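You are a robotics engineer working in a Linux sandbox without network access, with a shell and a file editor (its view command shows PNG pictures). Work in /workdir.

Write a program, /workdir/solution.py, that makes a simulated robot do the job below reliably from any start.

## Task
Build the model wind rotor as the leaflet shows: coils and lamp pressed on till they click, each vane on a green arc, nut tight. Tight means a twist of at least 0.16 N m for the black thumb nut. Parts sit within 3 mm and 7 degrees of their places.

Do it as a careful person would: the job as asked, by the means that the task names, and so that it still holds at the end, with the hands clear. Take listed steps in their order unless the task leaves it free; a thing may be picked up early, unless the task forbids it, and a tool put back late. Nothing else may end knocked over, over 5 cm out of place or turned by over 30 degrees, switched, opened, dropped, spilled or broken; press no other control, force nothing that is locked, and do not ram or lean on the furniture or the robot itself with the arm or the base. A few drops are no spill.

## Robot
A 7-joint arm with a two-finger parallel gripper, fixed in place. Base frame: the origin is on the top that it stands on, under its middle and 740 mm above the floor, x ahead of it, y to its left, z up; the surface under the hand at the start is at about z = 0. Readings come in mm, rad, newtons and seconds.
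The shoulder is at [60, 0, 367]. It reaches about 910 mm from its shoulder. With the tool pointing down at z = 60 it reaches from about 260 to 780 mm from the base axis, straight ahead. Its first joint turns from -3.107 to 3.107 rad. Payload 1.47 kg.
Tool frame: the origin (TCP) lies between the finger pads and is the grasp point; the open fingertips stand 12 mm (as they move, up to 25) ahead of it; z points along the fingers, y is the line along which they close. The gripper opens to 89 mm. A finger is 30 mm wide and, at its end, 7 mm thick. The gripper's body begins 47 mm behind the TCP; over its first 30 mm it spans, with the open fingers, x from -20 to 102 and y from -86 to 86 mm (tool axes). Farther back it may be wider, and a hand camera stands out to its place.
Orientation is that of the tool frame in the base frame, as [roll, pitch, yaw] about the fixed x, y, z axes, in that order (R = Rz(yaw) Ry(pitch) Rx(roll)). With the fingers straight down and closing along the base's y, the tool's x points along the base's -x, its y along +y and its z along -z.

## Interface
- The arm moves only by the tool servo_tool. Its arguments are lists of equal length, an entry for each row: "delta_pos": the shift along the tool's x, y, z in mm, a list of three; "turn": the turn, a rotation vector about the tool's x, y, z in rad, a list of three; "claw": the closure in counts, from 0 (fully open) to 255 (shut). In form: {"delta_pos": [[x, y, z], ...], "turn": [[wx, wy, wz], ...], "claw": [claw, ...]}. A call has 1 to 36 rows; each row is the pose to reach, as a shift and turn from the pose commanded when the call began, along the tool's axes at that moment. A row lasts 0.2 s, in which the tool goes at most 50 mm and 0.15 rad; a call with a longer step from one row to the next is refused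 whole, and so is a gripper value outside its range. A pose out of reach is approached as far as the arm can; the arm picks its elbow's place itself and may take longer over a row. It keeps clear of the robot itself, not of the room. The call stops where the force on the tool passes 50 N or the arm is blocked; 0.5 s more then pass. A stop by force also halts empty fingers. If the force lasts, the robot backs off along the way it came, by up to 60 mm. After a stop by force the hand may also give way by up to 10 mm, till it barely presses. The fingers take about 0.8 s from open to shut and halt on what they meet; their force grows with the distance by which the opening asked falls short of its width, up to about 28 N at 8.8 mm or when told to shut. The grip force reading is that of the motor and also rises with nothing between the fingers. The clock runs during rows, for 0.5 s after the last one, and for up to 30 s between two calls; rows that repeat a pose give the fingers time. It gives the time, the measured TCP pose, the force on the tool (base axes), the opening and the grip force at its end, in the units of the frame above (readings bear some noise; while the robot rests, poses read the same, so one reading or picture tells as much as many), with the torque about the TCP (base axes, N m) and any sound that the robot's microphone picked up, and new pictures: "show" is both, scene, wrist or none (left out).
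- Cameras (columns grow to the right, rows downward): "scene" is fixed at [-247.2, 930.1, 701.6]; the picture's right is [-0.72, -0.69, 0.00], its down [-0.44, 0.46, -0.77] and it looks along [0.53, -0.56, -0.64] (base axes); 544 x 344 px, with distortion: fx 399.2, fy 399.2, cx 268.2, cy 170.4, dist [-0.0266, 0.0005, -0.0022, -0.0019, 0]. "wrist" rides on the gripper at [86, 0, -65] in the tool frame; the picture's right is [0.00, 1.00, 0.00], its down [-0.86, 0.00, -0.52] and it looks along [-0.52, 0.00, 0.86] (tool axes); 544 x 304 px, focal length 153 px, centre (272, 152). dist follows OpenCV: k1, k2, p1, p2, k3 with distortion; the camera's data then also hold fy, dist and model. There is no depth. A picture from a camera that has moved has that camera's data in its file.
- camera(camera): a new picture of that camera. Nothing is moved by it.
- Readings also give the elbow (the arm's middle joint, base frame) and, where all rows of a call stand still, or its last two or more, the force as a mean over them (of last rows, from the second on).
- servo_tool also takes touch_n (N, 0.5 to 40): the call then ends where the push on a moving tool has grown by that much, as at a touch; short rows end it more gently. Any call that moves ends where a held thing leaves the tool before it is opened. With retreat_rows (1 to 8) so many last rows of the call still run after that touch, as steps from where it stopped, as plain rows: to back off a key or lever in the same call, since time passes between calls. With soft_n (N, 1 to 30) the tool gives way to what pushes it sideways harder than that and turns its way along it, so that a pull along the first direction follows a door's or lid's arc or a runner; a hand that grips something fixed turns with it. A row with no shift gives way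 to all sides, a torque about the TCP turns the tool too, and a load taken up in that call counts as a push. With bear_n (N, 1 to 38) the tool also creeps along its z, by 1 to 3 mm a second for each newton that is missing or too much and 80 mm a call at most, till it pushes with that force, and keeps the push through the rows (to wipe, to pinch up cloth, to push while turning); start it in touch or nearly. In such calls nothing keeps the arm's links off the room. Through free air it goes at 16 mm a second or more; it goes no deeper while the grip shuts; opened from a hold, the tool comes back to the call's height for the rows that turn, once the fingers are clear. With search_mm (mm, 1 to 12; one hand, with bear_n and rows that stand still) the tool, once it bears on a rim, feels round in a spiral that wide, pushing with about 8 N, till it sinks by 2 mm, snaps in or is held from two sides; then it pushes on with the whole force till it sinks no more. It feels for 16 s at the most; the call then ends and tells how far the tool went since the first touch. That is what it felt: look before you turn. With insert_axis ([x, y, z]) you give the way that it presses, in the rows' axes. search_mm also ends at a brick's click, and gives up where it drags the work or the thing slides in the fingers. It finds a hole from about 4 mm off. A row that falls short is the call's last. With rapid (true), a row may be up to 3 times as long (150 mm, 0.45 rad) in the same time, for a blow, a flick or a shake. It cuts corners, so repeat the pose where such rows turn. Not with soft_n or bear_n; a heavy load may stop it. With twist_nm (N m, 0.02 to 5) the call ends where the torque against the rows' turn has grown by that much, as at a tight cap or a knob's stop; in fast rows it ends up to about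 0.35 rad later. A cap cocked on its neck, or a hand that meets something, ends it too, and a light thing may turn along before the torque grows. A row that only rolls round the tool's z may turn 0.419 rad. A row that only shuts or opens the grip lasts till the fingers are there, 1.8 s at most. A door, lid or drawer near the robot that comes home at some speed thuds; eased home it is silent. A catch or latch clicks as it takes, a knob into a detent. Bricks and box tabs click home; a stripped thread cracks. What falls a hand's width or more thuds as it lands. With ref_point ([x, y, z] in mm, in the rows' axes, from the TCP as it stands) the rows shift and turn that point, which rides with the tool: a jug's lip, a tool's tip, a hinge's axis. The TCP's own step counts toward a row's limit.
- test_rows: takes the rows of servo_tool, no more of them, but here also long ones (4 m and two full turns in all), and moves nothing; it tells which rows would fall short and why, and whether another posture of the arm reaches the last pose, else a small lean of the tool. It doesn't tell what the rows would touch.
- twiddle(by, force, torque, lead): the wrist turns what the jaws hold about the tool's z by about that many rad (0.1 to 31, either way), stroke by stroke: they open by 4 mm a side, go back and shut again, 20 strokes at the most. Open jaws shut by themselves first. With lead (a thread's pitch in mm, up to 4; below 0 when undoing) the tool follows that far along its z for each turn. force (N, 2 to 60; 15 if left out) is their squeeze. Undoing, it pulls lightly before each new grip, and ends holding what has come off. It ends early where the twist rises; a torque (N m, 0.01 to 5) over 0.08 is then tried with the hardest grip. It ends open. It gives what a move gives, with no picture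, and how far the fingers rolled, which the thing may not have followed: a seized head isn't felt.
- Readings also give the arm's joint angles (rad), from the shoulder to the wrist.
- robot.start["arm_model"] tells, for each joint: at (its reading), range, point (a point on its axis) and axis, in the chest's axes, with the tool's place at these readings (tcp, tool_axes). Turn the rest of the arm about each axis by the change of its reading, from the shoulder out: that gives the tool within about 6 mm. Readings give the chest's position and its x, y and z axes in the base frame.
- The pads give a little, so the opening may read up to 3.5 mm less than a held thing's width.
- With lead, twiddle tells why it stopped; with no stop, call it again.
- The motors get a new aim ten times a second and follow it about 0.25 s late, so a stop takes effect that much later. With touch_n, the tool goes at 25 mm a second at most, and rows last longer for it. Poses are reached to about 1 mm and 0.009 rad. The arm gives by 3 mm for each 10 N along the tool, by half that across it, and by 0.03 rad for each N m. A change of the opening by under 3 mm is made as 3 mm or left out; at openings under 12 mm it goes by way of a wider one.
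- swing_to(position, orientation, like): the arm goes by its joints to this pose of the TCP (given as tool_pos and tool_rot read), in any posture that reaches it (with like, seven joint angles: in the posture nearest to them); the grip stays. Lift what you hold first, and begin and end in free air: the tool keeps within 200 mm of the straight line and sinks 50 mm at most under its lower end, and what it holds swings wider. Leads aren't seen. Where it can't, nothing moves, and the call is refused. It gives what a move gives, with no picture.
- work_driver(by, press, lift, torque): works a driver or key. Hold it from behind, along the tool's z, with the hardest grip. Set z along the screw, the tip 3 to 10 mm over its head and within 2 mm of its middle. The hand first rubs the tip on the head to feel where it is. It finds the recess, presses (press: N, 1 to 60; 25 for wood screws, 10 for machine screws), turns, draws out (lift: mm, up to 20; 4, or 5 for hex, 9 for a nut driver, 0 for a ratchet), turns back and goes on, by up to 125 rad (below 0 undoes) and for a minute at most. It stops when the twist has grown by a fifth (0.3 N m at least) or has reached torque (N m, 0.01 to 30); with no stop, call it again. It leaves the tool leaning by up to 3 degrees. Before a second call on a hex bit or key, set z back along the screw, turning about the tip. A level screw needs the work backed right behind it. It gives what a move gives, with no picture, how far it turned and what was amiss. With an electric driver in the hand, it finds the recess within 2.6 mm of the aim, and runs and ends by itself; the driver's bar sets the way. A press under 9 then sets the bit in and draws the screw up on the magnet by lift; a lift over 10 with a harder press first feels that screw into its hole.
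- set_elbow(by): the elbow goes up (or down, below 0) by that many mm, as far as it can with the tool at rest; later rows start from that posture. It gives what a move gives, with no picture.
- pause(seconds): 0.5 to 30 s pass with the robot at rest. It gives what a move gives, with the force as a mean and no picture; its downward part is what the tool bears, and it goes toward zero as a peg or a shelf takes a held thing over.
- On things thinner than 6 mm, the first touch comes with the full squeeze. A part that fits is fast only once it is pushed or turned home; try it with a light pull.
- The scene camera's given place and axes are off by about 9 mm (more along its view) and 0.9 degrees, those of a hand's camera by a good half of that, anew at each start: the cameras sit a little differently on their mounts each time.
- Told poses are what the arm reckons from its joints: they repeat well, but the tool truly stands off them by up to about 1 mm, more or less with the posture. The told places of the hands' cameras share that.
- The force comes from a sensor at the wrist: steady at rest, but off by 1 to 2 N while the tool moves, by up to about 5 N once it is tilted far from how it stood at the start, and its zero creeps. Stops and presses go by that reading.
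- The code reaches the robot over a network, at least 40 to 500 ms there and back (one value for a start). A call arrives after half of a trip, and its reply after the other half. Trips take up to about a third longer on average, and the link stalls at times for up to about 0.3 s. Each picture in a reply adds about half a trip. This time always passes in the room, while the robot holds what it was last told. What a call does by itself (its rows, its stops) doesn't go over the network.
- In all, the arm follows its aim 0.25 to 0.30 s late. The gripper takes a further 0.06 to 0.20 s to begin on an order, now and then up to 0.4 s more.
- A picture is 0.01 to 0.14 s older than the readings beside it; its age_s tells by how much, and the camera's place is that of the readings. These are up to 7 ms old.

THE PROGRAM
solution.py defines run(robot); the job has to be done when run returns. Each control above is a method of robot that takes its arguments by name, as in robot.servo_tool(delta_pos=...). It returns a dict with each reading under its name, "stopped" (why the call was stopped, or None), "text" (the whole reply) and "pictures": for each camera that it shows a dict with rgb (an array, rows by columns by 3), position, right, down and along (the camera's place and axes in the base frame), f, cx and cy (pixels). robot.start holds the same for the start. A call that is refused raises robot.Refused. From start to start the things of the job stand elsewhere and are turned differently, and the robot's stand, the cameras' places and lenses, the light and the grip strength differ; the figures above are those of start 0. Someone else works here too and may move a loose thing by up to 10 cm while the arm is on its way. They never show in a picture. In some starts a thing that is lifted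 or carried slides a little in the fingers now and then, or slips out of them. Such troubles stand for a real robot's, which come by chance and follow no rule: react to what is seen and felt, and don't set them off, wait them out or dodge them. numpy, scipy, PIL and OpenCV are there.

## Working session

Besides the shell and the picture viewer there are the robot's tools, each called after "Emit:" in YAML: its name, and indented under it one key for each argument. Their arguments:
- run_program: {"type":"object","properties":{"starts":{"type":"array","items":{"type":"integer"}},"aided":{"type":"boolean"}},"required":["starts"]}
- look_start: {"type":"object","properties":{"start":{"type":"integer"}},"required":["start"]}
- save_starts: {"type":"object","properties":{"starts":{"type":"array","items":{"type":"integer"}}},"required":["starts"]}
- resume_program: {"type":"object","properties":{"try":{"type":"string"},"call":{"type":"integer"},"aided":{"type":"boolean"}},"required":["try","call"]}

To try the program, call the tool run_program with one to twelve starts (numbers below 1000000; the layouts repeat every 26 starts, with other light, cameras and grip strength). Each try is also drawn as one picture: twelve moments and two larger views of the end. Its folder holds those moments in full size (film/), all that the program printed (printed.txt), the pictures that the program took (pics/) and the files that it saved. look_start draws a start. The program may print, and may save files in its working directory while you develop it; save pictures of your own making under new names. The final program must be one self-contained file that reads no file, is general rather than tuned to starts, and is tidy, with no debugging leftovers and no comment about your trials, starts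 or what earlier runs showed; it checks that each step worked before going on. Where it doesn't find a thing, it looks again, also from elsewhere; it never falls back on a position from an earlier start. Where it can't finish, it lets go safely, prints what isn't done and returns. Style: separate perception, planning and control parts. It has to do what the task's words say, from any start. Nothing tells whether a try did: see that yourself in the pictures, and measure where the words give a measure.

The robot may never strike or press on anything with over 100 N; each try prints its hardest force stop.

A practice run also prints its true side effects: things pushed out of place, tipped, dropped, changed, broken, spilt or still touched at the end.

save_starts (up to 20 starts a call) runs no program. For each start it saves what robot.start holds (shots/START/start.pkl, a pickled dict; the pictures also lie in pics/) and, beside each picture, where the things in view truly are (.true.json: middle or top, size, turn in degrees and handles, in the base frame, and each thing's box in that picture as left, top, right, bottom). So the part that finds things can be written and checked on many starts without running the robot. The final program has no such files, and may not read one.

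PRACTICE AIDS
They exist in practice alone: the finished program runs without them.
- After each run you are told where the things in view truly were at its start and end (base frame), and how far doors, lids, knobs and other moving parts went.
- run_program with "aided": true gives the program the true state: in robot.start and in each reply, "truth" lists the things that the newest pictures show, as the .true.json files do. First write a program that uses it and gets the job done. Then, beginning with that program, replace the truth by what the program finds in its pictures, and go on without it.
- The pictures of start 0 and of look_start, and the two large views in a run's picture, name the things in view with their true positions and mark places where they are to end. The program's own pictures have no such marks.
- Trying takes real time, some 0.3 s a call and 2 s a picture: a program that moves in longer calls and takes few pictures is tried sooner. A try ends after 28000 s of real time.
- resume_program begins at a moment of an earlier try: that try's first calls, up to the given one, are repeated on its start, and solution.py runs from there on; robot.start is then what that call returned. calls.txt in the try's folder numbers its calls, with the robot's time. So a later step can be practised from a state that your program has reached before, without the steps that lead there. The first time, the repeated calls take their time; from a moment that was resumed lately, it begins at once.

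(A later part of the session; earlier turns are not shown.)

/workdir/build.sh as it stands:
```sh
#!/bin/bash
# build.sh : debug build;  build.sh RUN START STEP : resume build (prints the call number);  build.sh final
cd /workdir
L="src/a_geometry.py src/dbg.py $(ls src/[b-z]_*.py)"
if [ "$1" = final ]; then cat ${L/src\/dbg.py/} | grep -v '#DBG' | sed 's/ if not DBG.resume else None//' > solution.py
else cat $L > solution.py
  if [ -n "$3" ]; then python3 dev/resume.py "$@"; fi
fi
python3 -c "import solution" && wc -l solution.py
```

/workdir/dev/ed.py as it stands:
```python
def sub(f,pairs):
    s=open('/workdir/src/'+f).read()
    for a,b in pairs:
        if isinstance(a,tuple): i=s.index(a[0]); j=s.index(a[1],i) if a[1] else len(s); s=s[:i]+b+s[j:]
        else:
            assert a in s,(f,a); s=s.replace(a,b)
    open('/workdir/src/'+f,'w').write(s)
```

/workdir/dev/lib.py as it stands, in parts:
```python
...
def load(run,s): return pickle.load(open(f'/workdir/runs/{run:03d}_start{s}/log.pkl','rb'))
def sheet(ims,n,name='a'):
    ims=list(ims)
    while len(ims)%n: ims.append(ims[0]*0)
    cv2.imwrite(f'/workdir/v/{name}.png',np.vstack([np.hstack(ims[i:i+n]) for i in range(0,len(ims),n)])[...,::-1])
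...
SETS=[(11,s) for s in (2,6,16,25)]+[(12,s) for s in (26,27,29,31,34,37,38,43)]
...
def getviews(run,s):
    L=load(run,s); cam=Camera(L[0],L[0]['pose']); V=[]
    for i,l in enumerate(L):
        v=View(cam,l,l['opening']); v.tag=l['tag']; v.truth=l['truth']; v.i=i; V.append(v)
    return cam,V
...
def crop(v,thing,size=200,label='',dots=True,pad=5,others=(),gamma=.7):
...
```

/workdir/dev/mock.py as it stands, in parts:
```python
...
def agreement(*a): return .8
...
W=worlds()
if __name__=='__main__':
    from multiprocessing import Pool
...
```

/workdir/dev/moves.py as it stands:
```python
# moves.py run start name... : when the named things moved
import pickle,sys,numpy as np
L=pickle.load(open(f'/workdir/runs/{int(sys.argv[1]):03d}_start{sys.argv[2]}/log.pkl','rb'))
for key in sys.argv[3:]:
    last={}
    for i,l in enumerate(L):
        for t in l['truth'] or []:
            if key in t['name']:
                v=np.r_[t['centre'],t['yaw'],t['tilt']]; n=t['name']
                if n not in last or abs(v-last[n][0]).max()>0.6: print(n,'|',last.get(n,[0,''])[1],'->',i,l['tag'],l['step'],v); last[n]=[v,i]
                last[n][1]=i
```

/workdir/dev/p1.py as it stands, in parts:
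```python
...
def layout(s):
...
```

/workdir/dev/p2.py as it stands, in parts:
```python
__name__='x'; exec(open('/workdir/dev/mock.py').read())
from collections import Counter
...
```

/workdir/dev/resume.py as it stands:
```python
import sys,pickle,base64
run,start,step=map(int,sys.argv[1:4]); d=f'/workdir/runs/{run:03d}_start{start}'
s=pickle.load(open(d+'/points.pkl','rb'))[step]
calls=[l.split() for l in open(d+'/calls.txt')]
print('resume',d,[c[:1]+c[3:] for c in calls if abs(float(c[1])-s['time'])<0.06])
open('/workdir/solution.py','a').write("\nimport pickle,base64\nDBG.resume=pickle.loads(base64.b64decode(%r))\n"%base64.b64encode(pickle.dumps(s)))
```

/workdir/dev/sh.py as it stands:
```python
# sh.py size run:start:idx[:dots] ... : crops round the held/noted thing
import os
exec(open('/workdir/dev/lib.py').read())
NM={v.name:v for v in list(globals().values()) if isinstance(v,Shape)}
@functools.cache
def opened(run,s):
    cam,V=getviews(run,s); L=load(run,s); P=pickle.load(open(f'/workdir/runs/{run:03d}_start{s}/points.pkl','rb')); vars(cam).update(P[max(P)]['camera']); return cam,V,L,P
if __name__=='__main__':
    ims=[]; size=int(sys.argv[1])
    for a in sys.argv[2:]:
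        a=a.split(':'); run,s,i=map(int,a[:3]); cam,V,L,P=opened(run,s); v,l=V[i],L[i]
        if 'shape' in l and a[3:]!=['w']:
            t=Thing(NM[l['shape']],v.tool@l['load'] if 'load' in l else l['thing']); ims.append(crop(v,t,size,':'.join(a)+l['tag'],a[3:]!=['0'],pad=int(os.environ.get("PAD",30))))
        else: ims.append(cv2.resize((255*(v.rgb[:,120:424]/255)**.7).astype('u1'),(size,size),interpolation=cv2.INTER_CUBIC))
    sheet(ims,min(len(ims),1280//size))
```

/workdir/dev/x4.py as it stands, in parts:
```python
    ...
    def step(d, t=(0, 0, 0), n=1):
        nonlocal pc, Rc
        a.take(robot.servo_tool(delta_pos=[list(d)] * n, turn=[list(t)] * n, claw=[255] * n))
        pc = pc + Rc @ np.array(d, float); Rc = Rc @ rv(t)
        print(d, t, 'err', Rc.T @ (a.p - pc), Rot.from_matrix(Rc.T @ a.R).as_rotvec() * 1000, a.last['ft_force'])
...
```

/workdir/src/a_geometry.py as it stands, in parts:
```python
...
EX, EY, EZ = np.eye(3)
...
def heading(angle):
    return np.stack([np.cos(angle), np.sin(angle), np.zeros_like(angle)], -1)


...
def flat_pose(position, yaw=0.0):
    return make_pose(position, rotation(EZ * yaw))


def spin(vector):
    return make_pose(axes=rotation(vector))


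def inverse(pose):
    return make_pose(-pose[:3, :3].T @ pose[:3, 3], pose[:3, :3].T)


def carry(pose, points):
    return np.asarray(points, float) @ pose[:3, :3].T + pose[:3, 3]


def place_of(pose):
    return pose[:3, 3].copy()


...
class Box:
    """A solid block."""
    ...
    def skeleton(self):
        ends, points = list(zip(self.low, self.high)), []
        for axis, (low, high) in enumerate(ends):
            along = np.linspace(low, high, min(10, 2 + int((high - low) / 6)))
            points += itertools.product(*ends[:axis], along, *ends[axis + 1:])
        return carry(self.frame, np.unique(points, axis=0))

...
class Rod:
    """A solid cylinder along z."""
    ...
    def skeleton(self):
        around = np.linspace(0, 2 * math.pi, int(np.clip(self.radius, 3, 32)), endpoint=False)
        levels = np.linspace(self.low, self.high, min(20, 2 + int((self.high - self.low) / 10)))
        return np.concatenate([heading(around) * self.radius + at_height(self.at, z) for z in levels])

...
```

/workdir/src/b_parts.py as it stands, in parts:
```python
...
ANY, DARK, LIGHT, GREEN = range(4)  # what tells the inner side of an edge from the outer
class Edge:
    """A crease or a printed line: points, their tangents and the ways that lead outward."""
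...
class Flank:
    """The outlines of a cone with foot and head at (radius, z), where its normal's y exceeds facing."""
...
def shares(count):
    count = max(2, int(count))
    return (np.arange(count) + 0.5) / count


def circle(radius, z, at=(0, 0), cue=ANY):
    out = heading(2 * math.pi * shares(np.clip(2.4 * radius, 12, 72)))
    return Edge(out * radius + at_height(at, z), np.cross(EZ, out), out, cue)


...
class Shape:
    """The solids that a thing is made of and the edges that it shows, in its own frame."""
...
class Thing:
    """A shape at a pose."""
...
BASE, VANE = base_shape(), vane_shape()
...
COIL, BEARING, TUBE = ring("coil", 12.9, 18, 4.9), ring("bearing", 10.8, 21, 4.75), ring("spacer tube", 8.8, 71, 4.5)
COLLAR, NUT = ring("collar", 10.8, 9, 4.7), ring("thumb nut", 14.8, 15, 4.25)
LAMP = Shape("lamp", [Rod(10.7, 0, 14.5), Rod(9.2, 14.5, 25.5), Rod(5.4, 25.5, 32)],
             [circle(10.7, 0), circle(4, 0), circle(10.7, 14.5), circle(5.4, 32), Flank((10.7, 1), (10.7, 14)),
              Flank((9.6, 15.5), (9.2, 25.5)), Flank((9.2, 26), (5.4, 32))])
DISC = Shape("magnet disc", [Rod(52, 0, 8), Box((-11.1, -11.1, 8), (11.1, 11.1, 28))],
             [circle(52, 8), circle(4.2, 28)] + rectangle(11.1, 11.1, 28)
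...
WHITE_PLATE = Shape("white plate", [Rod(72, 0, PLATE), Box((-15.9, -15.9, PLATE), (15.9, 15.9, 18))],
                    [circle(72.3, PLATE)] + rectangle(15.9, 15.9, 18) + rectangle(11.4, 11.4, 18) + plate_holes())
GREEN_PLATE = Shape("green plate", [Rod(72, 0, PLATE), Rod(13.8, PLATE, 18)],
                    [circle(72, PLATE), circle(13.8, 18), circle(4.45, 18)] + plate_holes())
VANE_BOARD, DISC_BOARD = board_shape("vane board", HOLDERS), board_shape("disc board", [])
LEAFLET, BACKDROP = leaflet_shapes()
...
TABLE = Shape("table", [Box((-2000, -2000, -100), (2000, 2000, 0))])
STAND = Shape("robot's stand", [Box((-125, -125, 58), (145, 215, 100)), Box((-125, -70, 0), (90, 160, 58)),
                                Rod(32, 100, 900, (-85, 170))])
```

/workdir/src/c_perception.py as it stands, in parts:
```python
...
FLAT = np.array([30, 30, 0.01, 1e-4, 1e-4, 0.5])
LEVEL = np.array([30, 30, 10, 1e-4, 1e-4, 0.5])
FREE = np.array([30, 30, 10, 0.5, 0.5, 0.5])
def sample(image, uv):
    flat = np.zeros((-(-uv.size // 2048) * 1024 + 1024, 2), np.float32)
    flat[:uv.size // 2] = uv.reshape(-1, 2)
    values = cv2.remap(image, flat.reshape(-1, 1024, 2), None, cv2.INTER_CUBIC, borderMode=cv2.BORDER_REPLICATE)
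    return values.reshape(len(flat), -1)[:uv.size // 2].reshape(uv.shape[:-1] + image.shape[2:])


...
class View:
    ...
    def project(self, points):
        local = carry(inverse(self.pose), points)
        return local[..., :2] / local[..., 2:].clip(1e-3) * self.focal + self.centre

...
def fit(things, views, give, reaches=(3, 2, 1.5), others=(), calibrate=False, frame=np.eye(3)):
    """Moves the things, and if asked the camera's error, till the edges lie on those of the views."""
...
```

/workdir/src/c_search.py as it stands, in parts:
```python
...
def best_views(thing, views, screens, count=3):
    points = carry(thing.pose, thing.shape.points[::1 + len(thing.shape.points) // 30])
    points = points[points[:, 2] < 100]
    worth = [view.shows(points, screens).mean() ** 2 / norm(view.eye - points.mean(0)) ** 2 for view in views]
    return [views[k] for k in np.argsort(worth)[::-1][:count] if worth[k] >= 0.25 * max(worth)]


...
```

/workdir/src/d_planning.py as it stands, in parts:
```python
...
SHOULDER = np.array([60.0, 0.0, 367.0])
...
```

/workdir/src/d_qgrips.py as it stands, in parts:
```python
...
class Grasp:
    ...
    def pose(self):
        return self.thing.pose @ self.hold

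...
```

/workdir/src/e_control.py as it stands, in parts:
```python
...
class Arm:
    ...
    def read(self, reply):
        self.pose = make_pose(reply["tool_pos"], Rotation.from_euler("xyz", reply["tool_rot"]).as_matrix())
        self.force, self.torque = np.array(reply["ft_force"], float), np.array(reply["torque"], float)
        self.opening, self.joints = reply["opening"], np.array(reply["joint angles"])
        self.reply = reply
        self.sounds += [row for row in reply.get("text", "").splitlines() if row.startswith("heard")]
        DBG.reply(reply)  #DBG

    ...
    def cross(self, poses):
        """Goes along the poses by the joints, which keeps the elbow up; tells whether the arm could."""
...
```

View /workdir/v/a.png

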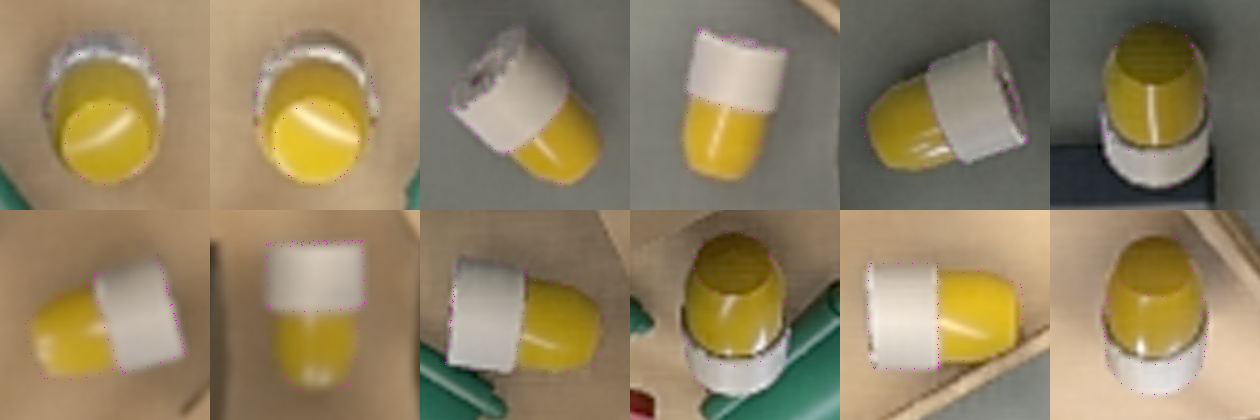

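```bash
cd /workdir
python3 - <<'E'
exec(open('dev/ed.py').read())
sub('b_parts.py',[(('LAMP = Shape("lamp"','DISC = Shape'),'''LAMP = Shape("lamp", [Rod(10.8, 0, 14), Rod(9.1, 14, 24), Rod(6.8, 24, 32)],
             [circle(10.8, 0), circle(4, 0), circle(10.8, 14), circle(6.8, 32), Flank((10.8, 1), (10.8, 13.5)),
              Flank((9.2, 15), (9.1, 24)), Flank((9.1, 24.5), (6.8, 32))])
''')])
E
cat /tmp/mock.out; cat runs/014_start6/printed.txt | cut -c1-300 | tail; cat > dev/plan.py <<'E'
# plan.py layout... : top view of the mock worlds
exec(open('/workdir/dev/mock.py').read().split("if __name__")[0])
def draw(things,centre=None,span=1500,size=420,label=''):
    im=np.full((size,size,3),255,'u1'); c=np.array([300,0]) if centre is None else np.array(centre[:2]); k=size/span
    px=lambda p:np.round((np.atleast_2d(p)[:,1::-1]-c[::-1])*-k+size/2).astype('i4')
    col={VANE:(0,160,90),LAMP:(230,190,0),COIL:(170,80,20),BASE:(90,100,130),VANE_BOARD:(230,205,160),DISC_BOARD:(230,215,190),STAND:(170,170,170),LEAFLET:(200,200,255),GREEN_PLATE:(0,120,60),COLLAR:(220,0,0)}
    for t in sorted(things,key=lambda t:-t.shape.size):
        if t.shape in (TABLE,BACKDROP): continue
        for so in t.shape.solids:
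            h=cv2.convexHull(px(carry(t.pose,so.skeleton())[:,:2])); cv2.fillConvexPoly(im,h,col.get(t.shape,(120,120,120))); cv2.polylines(im,[h],True,(0,0,0) if span<700 else col.get(t.shape,(0,0,0)))
    for r in 300,500,700: cv2.circle(im,tuple(map(int,px(SHOULDER[:2])[0])),int(r*k),(255,0,255))
    cv2.putText(im,label,(2,14),0,.5,(0,0,0)); return im
if __name__=='__main__':
    ims=[]
    for a in sys.argv[1:]:
        s=int(a.split(':')[0]); n=a.split(':')[1:]
        ims.append(draw(W[s],np.mean([t.middle for t in W[s] if t.shape.name==n[0]],0),int(n[1]),label=a) if n else draw(W[s],label=a))
    sheet(ims,3)
E
python3 dev/plan.py 1:lamp:250 11:lamp:250 3:vane:650 8:vane:650 12:vane:650 5
```

```text
1 cpu 30 sim 207 calls 125 pics 68 noroute 0 Not done: 1 lamp the lamp can't be taken | 
0 cpu 39 sim 1009 calls 586 pics 173 noroute 1 
2 cpu 30 sim 841 calls 496 pics 138 noroute 0 
3 cpu 33 sim 742 calls 430 pics 129 noroute 0 Not done: 13 vane the vane can't be taken | 
6 cpu 26 sim 863 calls 514 pics 145 noroute 1 
5 cpu 42 sim 846 calls 497 pics 134 noroute 0 Not done: 16 thumb nut the thumb nut can't be taken | 
11 cpu 25 sim 195 calls 118 pics 63 noroute 0 Not done: 1 lamp there was no room to take the lamp | 
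8 cpu 37 sim 869 calls 506 pics 157 noroute 0 Not done: 16 thumb nut the thumb nut can't be taken | 
12 cpu 70 sim 649 calls 369 pics 101 noroute 2 TIMEOUT | 
16 cpu 70 sim 645 calls 360 pics 90 noroute 0 TIMEOUT | 
17 cpu 70 sim 589 calls 330 pics 90 noroute 0 TIMEOUT | 
Not done: 5 coil the arm was stopped on its way
```

View /workdir/v/a.png

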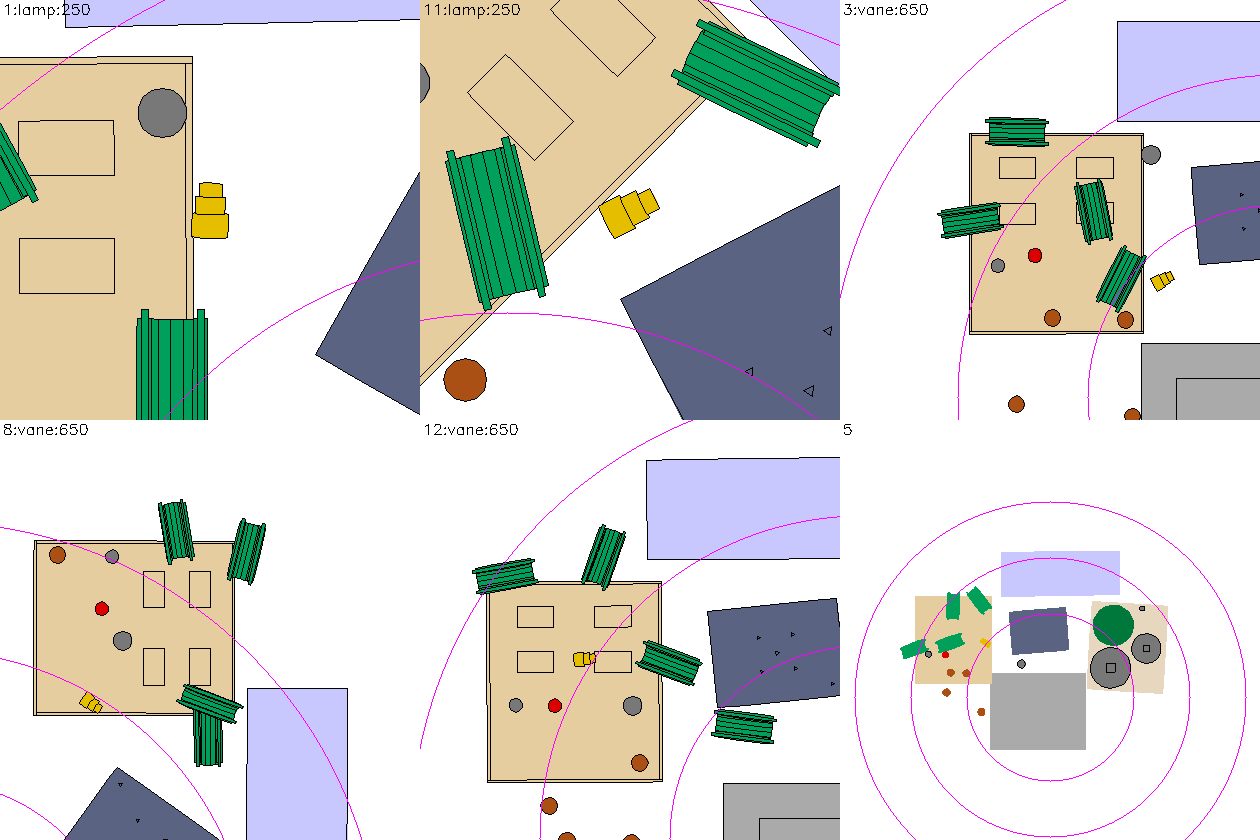

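```bash
cd /workdir && cat > /tmp/a.py <<'E'
import os
exec(open('/workdir/dev/sh.py').read().split("if __name__")[0])
S=pickle.load(open('dev/stock.pkl','rb')); C=pickle.load(open('dev/cal.pkl','rb')); ims=[]; b=[]
def rect(v,pose,half,z,n=105):
    x,y=np.meshgrid(np.linspace(-half,half,n),np.linspace(half,-half,n)); return sample(v.rgb,v.project(carry(pose,np.dstack([x,y,x*0+z])))).clip(0,255).astype('u1')
for run,s in SETS:
    cam,V=getviews(run,s); cam.error=np.array(S[s][0] if np.shape(S[s][0])==(6,) else C[s]); T=[Thing(NM[n],p) for n,p in S[s][1]]
    w=[t for t in T if t.shape is WHITE_PLATE][0]; ims.append(rect(best_views(w,V,[])[0],w.pose,75,6,210))
    d=[t for t in T if t.shape is DISC_BOARD][0]; vb=[t for t in T if t.shape is VANE_BOARD][0]
    if d.pose[:3,0]@vb.pose[:3,0]<0: d.pose=d.pose@spin(EZ*math.pi)
    b.append(rect(best_views(d,V[:11],[])[0],d.pose,160,6,210)); print(s,place_of(inverse(vb.pose)@d.pose),[place_of(inverse(d.pose)@t.pose) for t in T if t.shape is TUBE])
sheet(ims+b,6)
E
OMP_NUM_THREADS=1 timeout 500 python3 /tmp/a.py
```

```text
2 [566.25 -23.12  -0.  ] [array([ 87.94, 124.38,   6.  ])]
6 [621.48   0.88  -0.  ] [array([ 85.3 , 110.53,   6.  ])]
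16 [612.47 -40.77  -0.  ] [array([ 61.51, 166.57,  -0.  ])]
25 [631.62 -35.72   0.  ] [array([-760.81,  -12.81,    6.  ])]
26 [618.75 -15.03   0.  ] [array([118.38,  91.29,   6.  ])]
27 [625.68 -12.84   0.  ] [array([ 47.68, 128.58,   6.  ])]
29 [642.78  -5.13   0.  ] [array([ 43.61, 128.82,   6.  ])]
31 [619.98 -26.69   0.  ] [array([ 44.85, 142.66,   6.  ])]
34 [638.79 -24.45  -0.  ] [array([113.89, 125.09,   6.  ])]
37 [609.77 -14.88   0.  ] [array([ 70.25, 108.27,   6.  ])]
38 [649.77 -20.59   0.  ] [array([96.39, 89.34,  6.  ])]
43 [596.18 -27.23   0.  ] [array([ 85.16, 110.71,   6.  ])]
```

View /workdir/v/a.png

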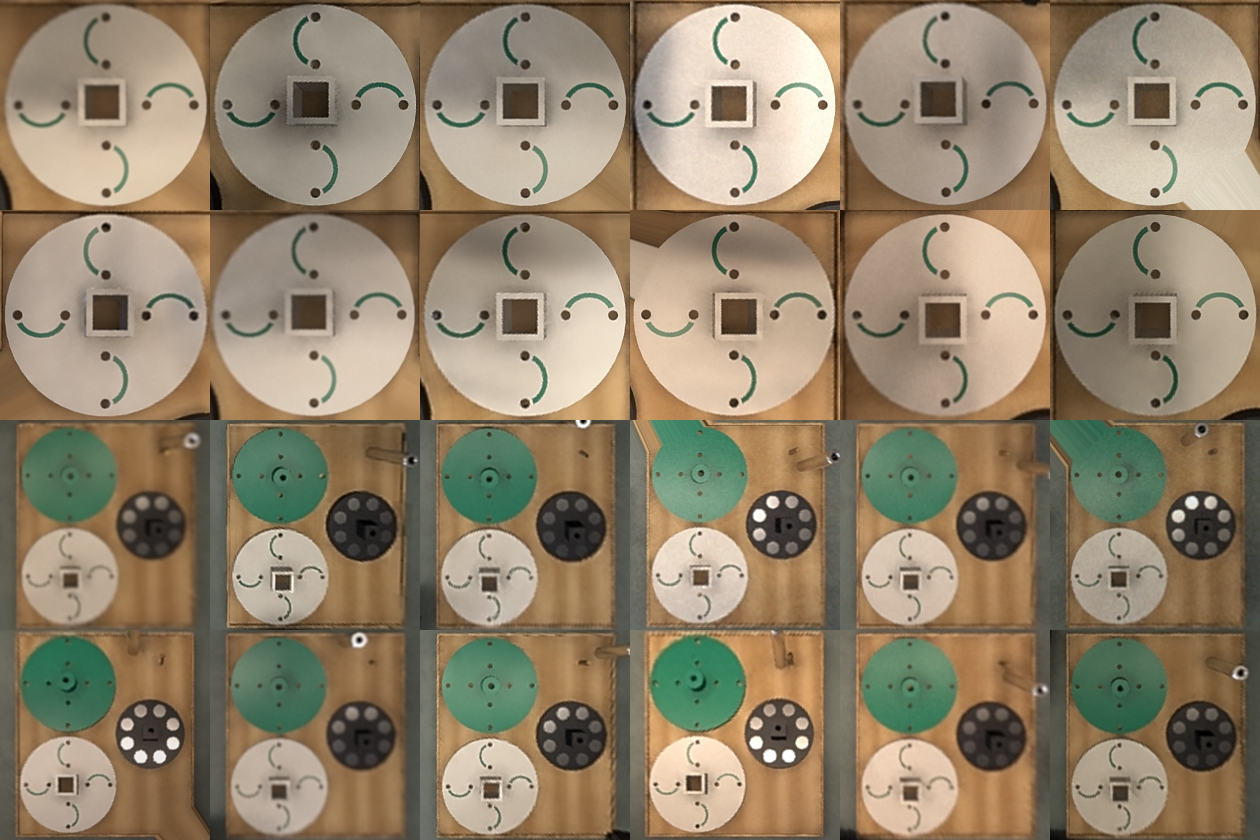

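```bash
cd /workdir && sed -i 's/known.find_simplex(grid) >= 0/known.find_simplex(grid[:, :2]) >= 0/' src/d_qgrips.py && OMP_NUM_THREADS=1 timeout 570 python3 dev/mock.py 1 3 5 8 11 12 2>&1 | tail -20; ./build.sh 14 34 10
```

```text
1 cpu 36 sim 917 calls 539 pics 134 noroute 0 
3 cpu 42 sim 727 calls 415 pics 106 noroute 0 Not done: 13 vane the vane can't be taken | 
5 cpu 38 sim 922 calls 536 pics 132 noroute 0 Not done: 16 thumb nut the thumb nut can't be taken | 
8 cpu 37 sim 886 calls 523 pics 130 noroute 0 
11 cpu 40 sim 896 calls 525 pics 130 noroute 0 
12 cpu 41 sim 734 calls 416 pics 106 noroute 0 Not done: 13 vane the vane can't be taken | 
resume /workdir/runs/014_start34 [['465', 'servo_tool']]
1986 solution.py
```

Emit:
resume_program:
  try: "014_start34"
  call: 465
  aided: true

```text
start 34: the program ran to its end; ended at 1107 s after 465 calls; force stops 0; side effects: none; picture: runs/015_start34/film.png
truly, at the start (base frame, mm): rotor base middle [261.0, -327.0, 92.0], turned 54.0 degrees; brass bearing middle [704.0, -280.0, 17.0], turned -145.0 degrees; black magnet disc middle [-112.0, -297.0, 20.0], turned -178.0 degrees; white rotor plate middle [8.0, -216.0, 15.0], turned -178.0 degrees; green rotor plate middle [14.0, -368.0, 15.0], turned -178.0 degrees; spacer tube middle [-153.0, -424.0, 41.0], turned 44.0 degrees; red collar middle [625.0, -265.0, 11.0], turned -180.0 degrees; rotor vane middle [742.0, -376.0, 18.0], turned 98.0 degrees; rotor vane middle [428.0, -430.0, 16.0], turned 89.0 degrees; rotor vane middle [714.0, -490.0, 15.0], turned 76.0 degrees; rotor vane middle [480.0, -432.0, 28.0], turned -23.0 degrees; copper coil middle [605.0, -69.0, 9.0], turned -26.0 degrees; copper coil middle [708.0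, -196.0, 15.0], turned 108.0 degrees; copper coil middle [530.0, -84.0, 9.0], turned -65.0 degrees; copper coil middle [478.0, -88.0, 9.0], turned -154.0 degrees; yellow signal lamp middle [479.0, -249.0, 16.0], turned 159.0 degrees
truly, at the end (base frame, mm): rotor base middle [264.0, -329.0, 92.0], turned 55.0 degrees; black magnet disc middle [264.0, -329.0, 57.0], turned -150.0 degrees; white rotor plate middle [264.0, -329.0, 60.0], turned -151.0 degrees; green rotor plate middle [14.0, -368.0, 15.0], turned -178.0 degrees; spacer tube middle [265.0, -329.0, 106.0], turned 99.0 degrees; red collar middle [630.0, -267.0, 11.0], turned -178.0 degrees; rotor vane middle [302.0, -303.0, 100.0], turned -149.0 degrees; rotor vane middle [404.0, -409.0, 10.0], turned 115.0 degrees; rotor vane middle [227.0, -356.0, 100.0], turned 30.0 degrees; rotor vane middle [291.0, -367.0, 100.0], turned 119.0 degrees; yellow signal lamp middle [355.0, -294.0, 39.0], turned 134.0 degrees; black thumb nut middle [582.0, -302.0, 14.0], turned -25.0 degrees; leaflet middle [290.0, -585.0, 133.0], turned 180.0 degrees; vane board middle [601.0, -318.0, 7.0], turned -178.0 degrees; disc board middle [-44.0, -294.0, 13.0], turned -178.0 degrees
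Not done: 12 vane the vane doesn't sit in its place
```

```bash
cd /workdir && grep -v -e ' pre ' -e 'refit base' -e 'refit vane board' runs/015_start34/say.txt | sed 's/the commanded pose is now the measured one//; s/the tool went since the first touch/went/' | cut -c1-190 | head -120
```

```text
562.4 #-1 ===== 10 vane
575.3 #1 inspect vane -> vane 0.81 [ 750.8 -379.2 17.7] [5.6 1.1 0.8]  ERR[ 0.8 -0.2 0.7] yaw 0.4 tilt 100
588.5 #2 gripped 43.6 [ 1.3 -0.8 -1.7] [ 0. -0.1 0.9]
597.8 #3 load 0.27 0.6 [-0. -0.3 -0.9] [-1.8 -0.1 -8.6] ERR[0.5 0.3 1.2] yaw -0.0 tilt 179 -> ERR[0.5 0. 0.2] yaw -8.6 tilt 179
597.8 #3 refit holes 0.23 0.87 [ 4.6 -1.6 0. ] 0.0 
602.1 #3 sink -1.5 False [ 1.4 -0.3 4.9] [-0.2 -0.3 1.7]
615.3 #3 > ['went: [-4.0, 4.6, -6.5]', 'stopped in row 2: it sank and bears again, or is held from two sides; ']
615.3 #3 search [-3.8 4.1 -1.7] [ 0.2 -0.7 2. ]
624.9 #5 inspect vane -> vane 0.73 [ 656.2 -334.8 57.7] [-3.5 2.3 -0. ] level ERR[0.2 0.2 0.7] yaw -0.8 tilt 180
637.7 #6 gripped 19.6 [-0.3 0.7 -0.1] [-0.3 -0.3 0.9]
645.9 #7 load 0.65 0.83 [ 0.4 -0.1 -4.2] [-0.1 -5.2 -0.5] ERR[-1.6 -0.2 1.7] yaw -1.1 tilt 176 -> ERR[-1.2 -0.1 -2.5] yaw -1.5 tilt 176
645.9 #7 refit white plate 0.39 0.88 [ 2.8 -2.2 0. ] -0.13 ERR[ 0.8 -0.3 0. ] yaw -0.2 tilt 0
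650.1 #7 sink -1.5 True [-0.1 0.5 -1.1] [-0.5 -0.3 0.6]
660.3 #9 refit white plate 0.33 0.77 [-2.5 1.3 0. ] -0.32 ERR[-0.4 -0.6 0. ] yaw -0.6 tilt 0
660.3 #9 review 0.6 [-0.1 -0.1 1.4] 1.91 ERR[ 0.1 -0.5 0. ] yaw -1.6 tilt 180
660.3 #9 ===== 11 vane
676.0 #11 inspect vane -> vane 0.8 [ 715.8 -485. 15.6] [2.9 5.9 0.6]  ERR[-0.2 0. 0.6] yaw 0.1 tilt 90
693.0 #12 gripped 38.4 [ 1.9 0. -0.9] [-0.9 0.2 5.4]
694.6 #12 SETBACK the fingers missed the vane
702.7 #14 refresh vane 0.82 [-0.1 -5.5 -1.1] ERR[-0.5 -0.4 -0.4] yaw -0.3 tilt 90
709.6 #16 inspect vane -> vane 0.79 [ 715.1 -489.6 16.1] [-0.4 0.7 1.5]  ERR[-0.9 0.4 1.1] yaw -0.3 tilt 90
722.6 #17 touched [ 0.6 -0.3 -0.7] [0. 0.3 2. ]
725.2 #17 gripped 43.6 [-0.4 0.2 -0.1] [0.1 0.2 0.9]
735.2 #18 load 0.68 0.85 [-0. -1.4 -0.6] [-0.5 0. -2. ] ERR[0.2 0.9 1. ] yaw 0.9 tilt 180 -> ERR[ 0.2 -0.5 0.4] yaw -1.1 tilt 180
735.2 #18 refit holes 0.84 0.87 [-0.1 0.3 -0. ] 0.01 
739.2 #18 sink -1.5 True [-0.6 -0.3 -1.1] [ 0.5 -0.6 0.8]
749.9 #20 inspect vane -> vane 0.7 [ 656.3 -334.3 57.7] [-0.6 -0.3 0. ] level ERR[ 0.3 -0.3 0.7] yaw -0.6 tilt 180
762.3 #21 gripped 19.6 [ 0. 0.2 -0.3] [0.1 0.3 1.2]
772.2 #22 load 0.7 0.75 [-1.2 0.1 -3. ] [ 0. -1.7 -0.1] ERR[0.2 0.1 2.1] yaw -0.5 tilt 179 -> ERR[ 1.3 0.6 -0.9] yaw -0.6 tilt 179
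772.2 #22 refit white plate 0.86 0.88 [0.2 0.2 0. ] -0.12 ERR[-0.2 -0.4 0. ] yaw -0.7 tilt 0
774.5 #22 sink -1.5 True [-0. -0.2 -1.5] [0.2 0.3 1.3]
785.6 #24 refit white plate 0.79 0.81 [0.1 0.1 0. ] -0.65 ERR[-0.1 -0.3 0. ] yaw -0.4 tilt 0
785.6 #24 review 0.62 [ 0.2 0.2 -1.3] 0.89 ERR[-0.5 -0.5 0. ] yaw -0.4 tilt 180
785.6 #24 ===== 12 vane
795.0 #26 inspect vane -> vane 0.74 [ 478.4 -433.7 27.6] [-2.5 0. -0.1]  ERR[ 0.4 0.3 -0.4] yaw -0.3 tilt 87
809.2 #27 touched [ 0.1 0.1 -1.5] [0.2 0.3 1.4]
811.8 #27 gripped 36.8 [-0.2 0. -0.3] [-0.1 0.4 0.9]
813.0 #27 SETBACK the fingers missed the vane
820.8 #29 refresh vane 0.89 [-0.6 -2.4 -2.9] ERR[ 0.7 -0.1 2. ] yaw -0.5 tilt 83
820.8 #29 refresh vane 0.73 [ 0.1 -1. -0.2] ERR[-0.5 -0.7 -0.5] yaw 0.1 tilt 87
820.8 #29 refresh thumb nut 0.69 [ 2.2 -3.2 -0. ] 
826.5 #31 inspect vane -> vane 0.74 [ 478.4 -434.1 27.5] [-0. 0.6 0.1]  ERR[-0.6 -0.1 -0.5] yaw -0.2 tilt 87
844.0 #32 gripped 36.4 [ 0.6 -0.6 -1.5] [ 0.1 -0.2 0.6]
845.2 #32 SETBACK the fingers missed the vane
852.2 #34 refresh vane 0.88 [-0.3 -0.2 -0.1] ERR[ 0.4 -0.3 1.9] yaw -0.3 tilt 83
852.2 #34 refresh vane 0.74 [ 0.4 -0.7 1.6] ERR[-0.2 -0.8 1. ] yaw -0.9 tilt 87
852.2 #34 refresh thumb nut 0.67 [-0. -0.1 -0. ] 
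857.9 #36 inspect vane -> vane 0.71 [ 479. -434.3 28.1] [ 0.2 0.4 -0.9]  ERR[ 0. -0.3 0.1] yaw -0.4 tilt 87
872.9 #37 gripped 36.4 [-0.2 0.4 -1.8] [-1.2 0.3 3.1]
874.1 #37 SETBACK the fingers missed the vane
880.6 #39 refresh vane 0.9 [ 2.4 -1.6 -1.2] ERR[0.8 0.2 0.7] yaw -0.2 tilt 83
880.6 #39 refresh vane 0.75 [ 0.7 -0.4 -0.6] ERR[-0.3 -0.8 -0.6] yaw 0.9 tilt 87
888.3 #41 inspect vane -> vane 0.69 [ 479.9 -434.7 28.4] [0.1 0.1 1. ]  ERR[-0.1 -0.7 0.4] yaw -0.1 tilt 87
901.1 #42 gripped 36.4 [ 0.5 -0.1 -1.8] [-1. 0. 3.3]
902.3 #42 SETBACK the fingers missed the vane
908.6 #44 refresh vane 0.88 [ 0. -0.7 0.6] ERR[-0.2 -0.6 1.3] yaw -0.0 tilt 83
908.6 #44 refresh vane 0.74 [ 0.6 -1.1 0.6] ERR[-0.5 -0.8 1.1] yaw -0.3 tilt 87
914.2 #46 inspect vane -> vane 0.72 [ 480.8 -435.2 28.2] [ 0.3 0.6 -0.9]  ERR[-0.2 -0.2 0.2] yaw -0.3 tilt 87
931.1 #47 gripped 36.0 [-0.5 -0.2 -2.1] [ 0.1 -1.1 4.6]
933.0 #47 SETBACK the fingers missed the vane
939.7 #49 refresh vane 0.79 [-9.7 1.5 -3.9] ERR[ 1.2 -0.1 2.4] yaw 0.2 tilt 90
939.7 #49 refresh vane 0.16 [-6.6 -4.5 -8.3] ERR[ 4.1 -2.8 -3.8] yaw 19.0 tilt 85
948.4 #51 inspect vane -> vane 0.63 [ 418.3 -433.2 11.2] [-0.9 -0.1 -1.1]  ERR[ 0.3 -0.2 1.2] yaw 0.5 tilt 90
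963.9 #52 touched [ 0.1 -0.2 16.2] [ 0. -0.2 1.1]
963.9 #52 SETBACK the fingers met something on their way to the vane
971.8 #54 refit magnet disc 0.49 0.76 [ 1.4 -1.9 -0. ] 0.53 ERR[ 2. -1.2 0. ] yaw -0.5 tilt 0
971.8 #54 refit white plate 0.72 0.82 [-0.7 -0.1 0. ] 1.82 ERR[-0.6 -0.1 0. ] yaw -0.3 tilt 0
971.8 #54 refresh vane 0.09 [-2.9 0.9 -7.3] ERR[ 5.5 -24.3 -5.9] yaw 40.6 tilt 90
981.2 #56 inspect vane -> vane 0.82 [ 462.5 -431.2 17.7] [0. 0.3 0.3]  ERR[-0.5 -0.2 -1.3] yaw -0.2 tilt 99
997.9 #57 touched [0.4 0.6 2.8] [ 0.2 -0.1 0.4]
1000.9 #57 gripped 43.6 [-2.6 -0.6 2.8] [0. 0. 0.6]
1011.8 #58 load 0.69 0.79 [-0.1 -0.5 -0.5] [ 0.2 0.1 -2.7] ERR[ 0.3 -1. 0.6] yaw 1.0 tilt 179 -> ERR[ 0.2 -1.5 0.1] yaw -1.7 tilt 179
1011.8 #58 refit holes 0.65 0.87 [ 0.4 0.9 -0. ] -0.0 
1014.6 #58 sink -1.5 True [-0.3 -0.7 -1.4] [ 0.1 -0.9 1.5]
1024.8 #60 inspect vane -> vane 0.7 [ 664.3 -404.9 57.7] [-0.1 0. -0. ] level ERR[0.3 0.1 0.7] yaw -1.3 tilt 180
1037.5 #61 gripped 19.6 [0.4 0.1 0.2] [0.1 0.2 1. ]
1046.2 #62 load 0.73 0.81 [-1.5 0.2 -3.3] [-0. -1. -0.5] ERR[0.1 0.1 1.5] yaw -0.2 tilt 180 -> ERR[-0.5 1.5 -1.7] yaw -0.7 tilt 180
1046.2 #62 refit white plate 0.74 0.88 [ 0.4 -0.6 0. ] 0.04 ERR[-0.2 -0.7 0. ] yaw -0.3 tilt 0
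1050.1 #62 sink -1.5 True [-0.2 0.4 -0.8] [ 0.1 -0.2 0.9]
1060.8 #64 refit white plate 0.65 0.77 [-0.4 0.7 0. ] -2.73 ERR[ 0.3 -0.4 0. ] yaw -0.3 tilt 0
1060.8 #64 review 0.62 [ 0.2 0.3 -3.7] 1.2 ERR[-0.1 -0.2 0. ] yaw -1.3 tilt 180
1060.8 #64 SETBACK the vane doesn't sit in its place
1069.8 #66 refit magnet disc 0.46 0.71 [-1.3 1.3 0. ] -1.4 ERR[ 0.5 0.1 -0. ] yaw -0.3 tilt 0
1069.8 #66 refit white plate 0.69 0.78 [-0.1 -0.4 -0. ] 0.77 ERR[ 0.2 -0.4 0. ] yaw 0.4 tilt 0
1069.8 #66 refresh vane 0.62 [ 0.4 0.2 -0. ] ERR[ 0.6 0.3 -3.7] yaw 1.7 tilt 180
1069.8 #66 refresh vane 0.77 [ 0.4 0. -0. ] ERR[0.1 0.7 0. ] yaw 0.3 tilt 180
1069.8 #66 refresh vane 0.76 [0.9 0.9 0. ] ERR[0.8 0.6 0. ] yaw 0.2 tilt 180
1080.7 #68 inspect vane -> vane 0.72 [ 291.3 -367. 96.3] [-0.3 -0.3 0. ] level ERR[ 0.3 0. -3.7] yaw 0.1 tilt 180
1091.4 #69 gripped 19.2 [-0.3 0.1 -0.3] [ 0.2 -0.3 1.2]
1094.1 #70 load 0.57 0.85 [-2.2 0. 1.3] [-0. -1.7 0.4] ERR[ 0.3 0.1 -3.1] yaw -0.4 tilt 179 -> ERR[-0.8 2. -1.7] yaw 0.0 tilt 179
1094.1 #70 refit white plate 0.7 0.7 [ 0.4 -0.4 -0. ] -0.02 ERR[ 0.6 -0.7 0. ] yaw 0.4 tilt 0
1096.5 #70 sink -1.5 True [-0.4 0.5 -1.8] [ 0.1 -0.3 1. ]
1107.0 #72 refit white plate 0.73 0.82 [-0.3 0.5 0. ] 0.04 ERR[ 0.4 -0.6 0. ] yaw 0.5 tilt 0
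1107.0 #72 review 0.66 [-0.2 -0.4 -4.4] -1.25 ERR[ 0.6 -0. 0. ] yaw 0.5 tilt 180
1107.0 #72 SETBACK the vane doesn't sit in its place
```

```bash
cd /workdir && grep ' pre ' runs/015_start34/say.txt | cut -c1-150; PAD=40 python3 dev/sh.py 320 15:34:12 15:34:17 15:34:27 15:34:32 15:34:25:w 15:34:52 15:34:21 15:34:22
```

```text
581.3 #2 pre 0.78 ERR[ 0.8 -0.2 0.7] yaw 0.4 tilt 100 [-0.6 1.1 0. 1.2 0.8 0.5 -1.4] cost 0.37 0.37
630.5 #6 pre 0.8 ERR[0.2 0.2 0.7] yaw -0.4 tilt 180 [-0.5 0.8 0. 1.4 0.2 0.7 -0.7] cost 0.0 0.0
684.8 #12 pre 0.84 ERR[-0.4 0.1 0.7] yaw 0.1 tilt 90 [-0.8 1.3 -0. 1.2 -0.6 -0.5 0.5] cost 2.08 0.82
715.9 #17 pre 0.76 ERR[-0.5 0.1 0.6] yaw -0.2 tilt 90 [-0.8 1.3 0. 0.8 0.7 0.6 -0.8] cost 0.78 0.78
754.9 #21 pre 0.79 ERR[ 0.2 -0.2 0.7] yaw -0.2 tilt 180 [-0.5 0.8 0. 1.4 0.2 0.7 -0.7] cost 0.0 0.0
803.5 #27 pre 0.53 ERR[ 0.4 0.3 -0.3] yaw -0.0 tilt 87 [-0.6 0.8 0. 1.7 -1. 0.9 -1.1] cost 1.77 0.72
835.8 #32 pre 0.71 ERR[-0.6 -0.1 -0.6] yaw -0.1 tilt 87 [-0.5 0.8 -0.1 1.7 -0.9 0.9 2. ] cost 1.82 0.78
866.4 #37 pre 0.63 ERR[ 0.1 -0.3 0. ] yaw -0.2 tilt 87 [-0.7 0.8 0. 1.6 -0.6 0.9 -1.5] cost 1.55 0.5
893.1 #42 pre 0.67 ERR[-0.1 -0.7 0.5] yaw -0.3 tilt 87 [-0.5 0.8 -0.2 1.6 -0.4 0.8 1.5] cost 1.55 0.5
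924.4 #47 pre 0.72 ERR[-0.3 -0.3 0.5] yaw 0.2 tilt 87 [-0.7 1. 0. 1.3 -0.4 1.2 -1.2] cost 3.33 0.19
959.3 #52 pre 0.34 ERR[ 0.4 -0.2 1.4] yaw 0.5 tilt 90 [-0.7 1.2 0. 1. -0.4 1.5 -0.6] cost 0.72 0.72
991.4 #57 pre 0.75 ERR[-0.5 -0.3 -0.7] yaw -0.5 tilt 99 [-0.5 0.8 -0.1 1.7 -0.8 0.9 2.4] cost 0.19 0.19
1030.8 #61 pre 0.77 ERR[0.4 0. 0.7] yaw -1.0 tilt 180 [-0.6 1. 0. 1.1 0.2 0.9 -0.8] cost 0.0 0.0
1085.7 #69 pre 0.7 ERR[ 0.2 0. -3.7] yaw 0.2 tilt 180 [-0.9 0.1 -0.1 2.4 0. 0.7 0. ] cost 0.2 0.2
```

View /workdir/v/a.png

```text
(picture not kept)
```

```bash
cd /workdir
cat > /tmp/a.py <<'E'
import os
exec(open('/workdir/dev/sh.py').read().split("if __name__")[0])
def vane(p):
    POST,PR,APEX,bend,th,END,PEND,pin,ptip=p; TIP=48.6
    centre=np.array([0, APEX - bend, 0])
    solids = [Box((bend - th-.2, -4, -END), (bend - 0.3, 4, END), flat_pose(centre, math.pi / 2 + angle)) for angle in np.linspace(-0.92, 0.92, 5)]
    edges = [Flank((bend, 2 - END), (bend, END - 2), centre, GREEN, facing=0.35)]
    wall, around = heading(math.pi / 2 + np.linspace(-1.1, 1.1, 14)), heading(2 * math.pi * shares(10))
    for end, radius in itertools.product((EZ, -EZ), (bend, bend - th)):
        edges.append(Edge(centre + wall * radius + end * END, np.cross(EZ, wall), end, GREEN))
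    for post in (POST * EX, -POST * EX):
        solids += [Rod(PR, -PEND, PEND, post), Rod(min(pin,ptip)-.2, -TIP, TIP, post)]
        edges.append(Flank((PR, 2 - PEND), (PR, PEND - 2), post, GREEN))
        for s in (1, -1):
            edges.append(Edge(post + around * PR + s * EZ * PEND, np.cross(EZ, around), s * EZ, GREEN))
            a,b=(pin,s*(PEND+.2)),(ptip,s*(PEND+4.2))
            edges.append(Flank(*((a,b) if s>0 else (b,a)), post, GREEN))
    return Shape("vane", solids, edges)
cam,V,L,P=opened(15,34); sets=[]
for i in 6,21,61:
    p=L[i]['thing'].copy(); p[2,3]=57.2; sets.append((V[i-2:i+1],FLAT,p))
for i in 9,24,69:
    p=L[i]['thing'].copy(); p[2,3]=100; sets.append((V[i-1-(i==69):i+1],FLAT,p))
for i in 2,17,32,57: sets.append((V[i-2:i+1],FREE,L[i]['thing']))
def score(p,keep=None):
    sh=vane(p); tot=[]
    for vs,g,pose in sets:
        t=Thing(sh,pose); fit([t],vs,g,(2,1.5)); tot.append(np.mean([agreement(t,v) for v in vs]))
        if keep is not None:
            if g is FLAT:
                keep+=[crop(v,t,420,'',pad=6) for v in vs[-3:]]
                u=Thing(sh,t.pose); fit([u],vs,LEVEL,(3,2,1.5)); w=Thing(sh,t.pose); fit([w],vs[-1:],FREE,(3,2,1.5)); print(u.middle-t.middle,w.middle-t.middle)
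    return np.mean(tot),np.round(tot,2)
p=np.array([17,4.4,15.2,18,2,43,43,2.7,2.7]); best=score(p)[0]; print(score(p,[]))
for it in range(4):
    for k,d in enumerate([.15,.15,.2,.6,.3,.4,.4,.25,.3]):
        for sg in 1,-1:
            q=p.copy(); q[k]+=sg*d; v=score(q)[0]
            if v>best: best,p=v,q; break
    print(p,best)
ims=[]; print(score(p,ims)); sheet(ims[3:6]+ims[-5:-2],3)
E
OMP_NUM_THREADS=1 timeout 550 python3 /tmp/a.py
```

```text
[ 0.    0.01 -0.1 ] [-1.14 -0.24 -2.54]
[ 0.01 -0.02  0.68] [-1.89  0.05 -3.32]
[ 0.    0.   -0.07] [-1.48 -0.39 -3.07]
[-0.09 -0.2   1.71] [-0.12  0.04  1.25]
[-0.05  0.01 -1.19] [ 0.43 -0.24  0.09]
[ 0.04  0.03 -0.78] [-1.31  1.91 -4.82]
(np.float64(0.7222856640252833), array([0.75, 0.72, 0.73, 0.6 , 0.57, 0.73, 0.81, 0.78, 0.75, 0.79]))
[17.    4.4  15.   18.6   2.   42.6  42.6   2.95  2.7 ] 0.7412508316544042
[17.    4.4  15.2  19.2   2.3  42.6  42.6   2.95  2.7 ] 0.7493017394961395
[17.    4.4  15.2  19.8   2.3  42.6  42.6   2.95  2.7 ] 0.7495909489194696
[17.    4.4  15.   19.8   2.3  42.6  42.6   2.95  2.7 ] 0.7499887588323662
[-0.    0.   -0.11] [-0.69 -0.19 -1.98]
[ 0.03 -0.01  0.64] [-1.5   0.1  -2.82]
[-0.01  0.01 -0.21] [-1.   -0.27 -2.57]
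[-0.03 -0.12  1.21] [-0.02  0.34  0.14]
[-0.    0.   -0.85] [ 0.52 -0.3   1.  ]
[ 0.03  0.03 -0.42] [-0.94  1.42 -3.47]
(np.float64(0.7499887588323662), array([0.78, 0.75, 0.75, 0.63, 0.58, 0.75, 0.84, 0.84, 0.77, 0.82]))
```

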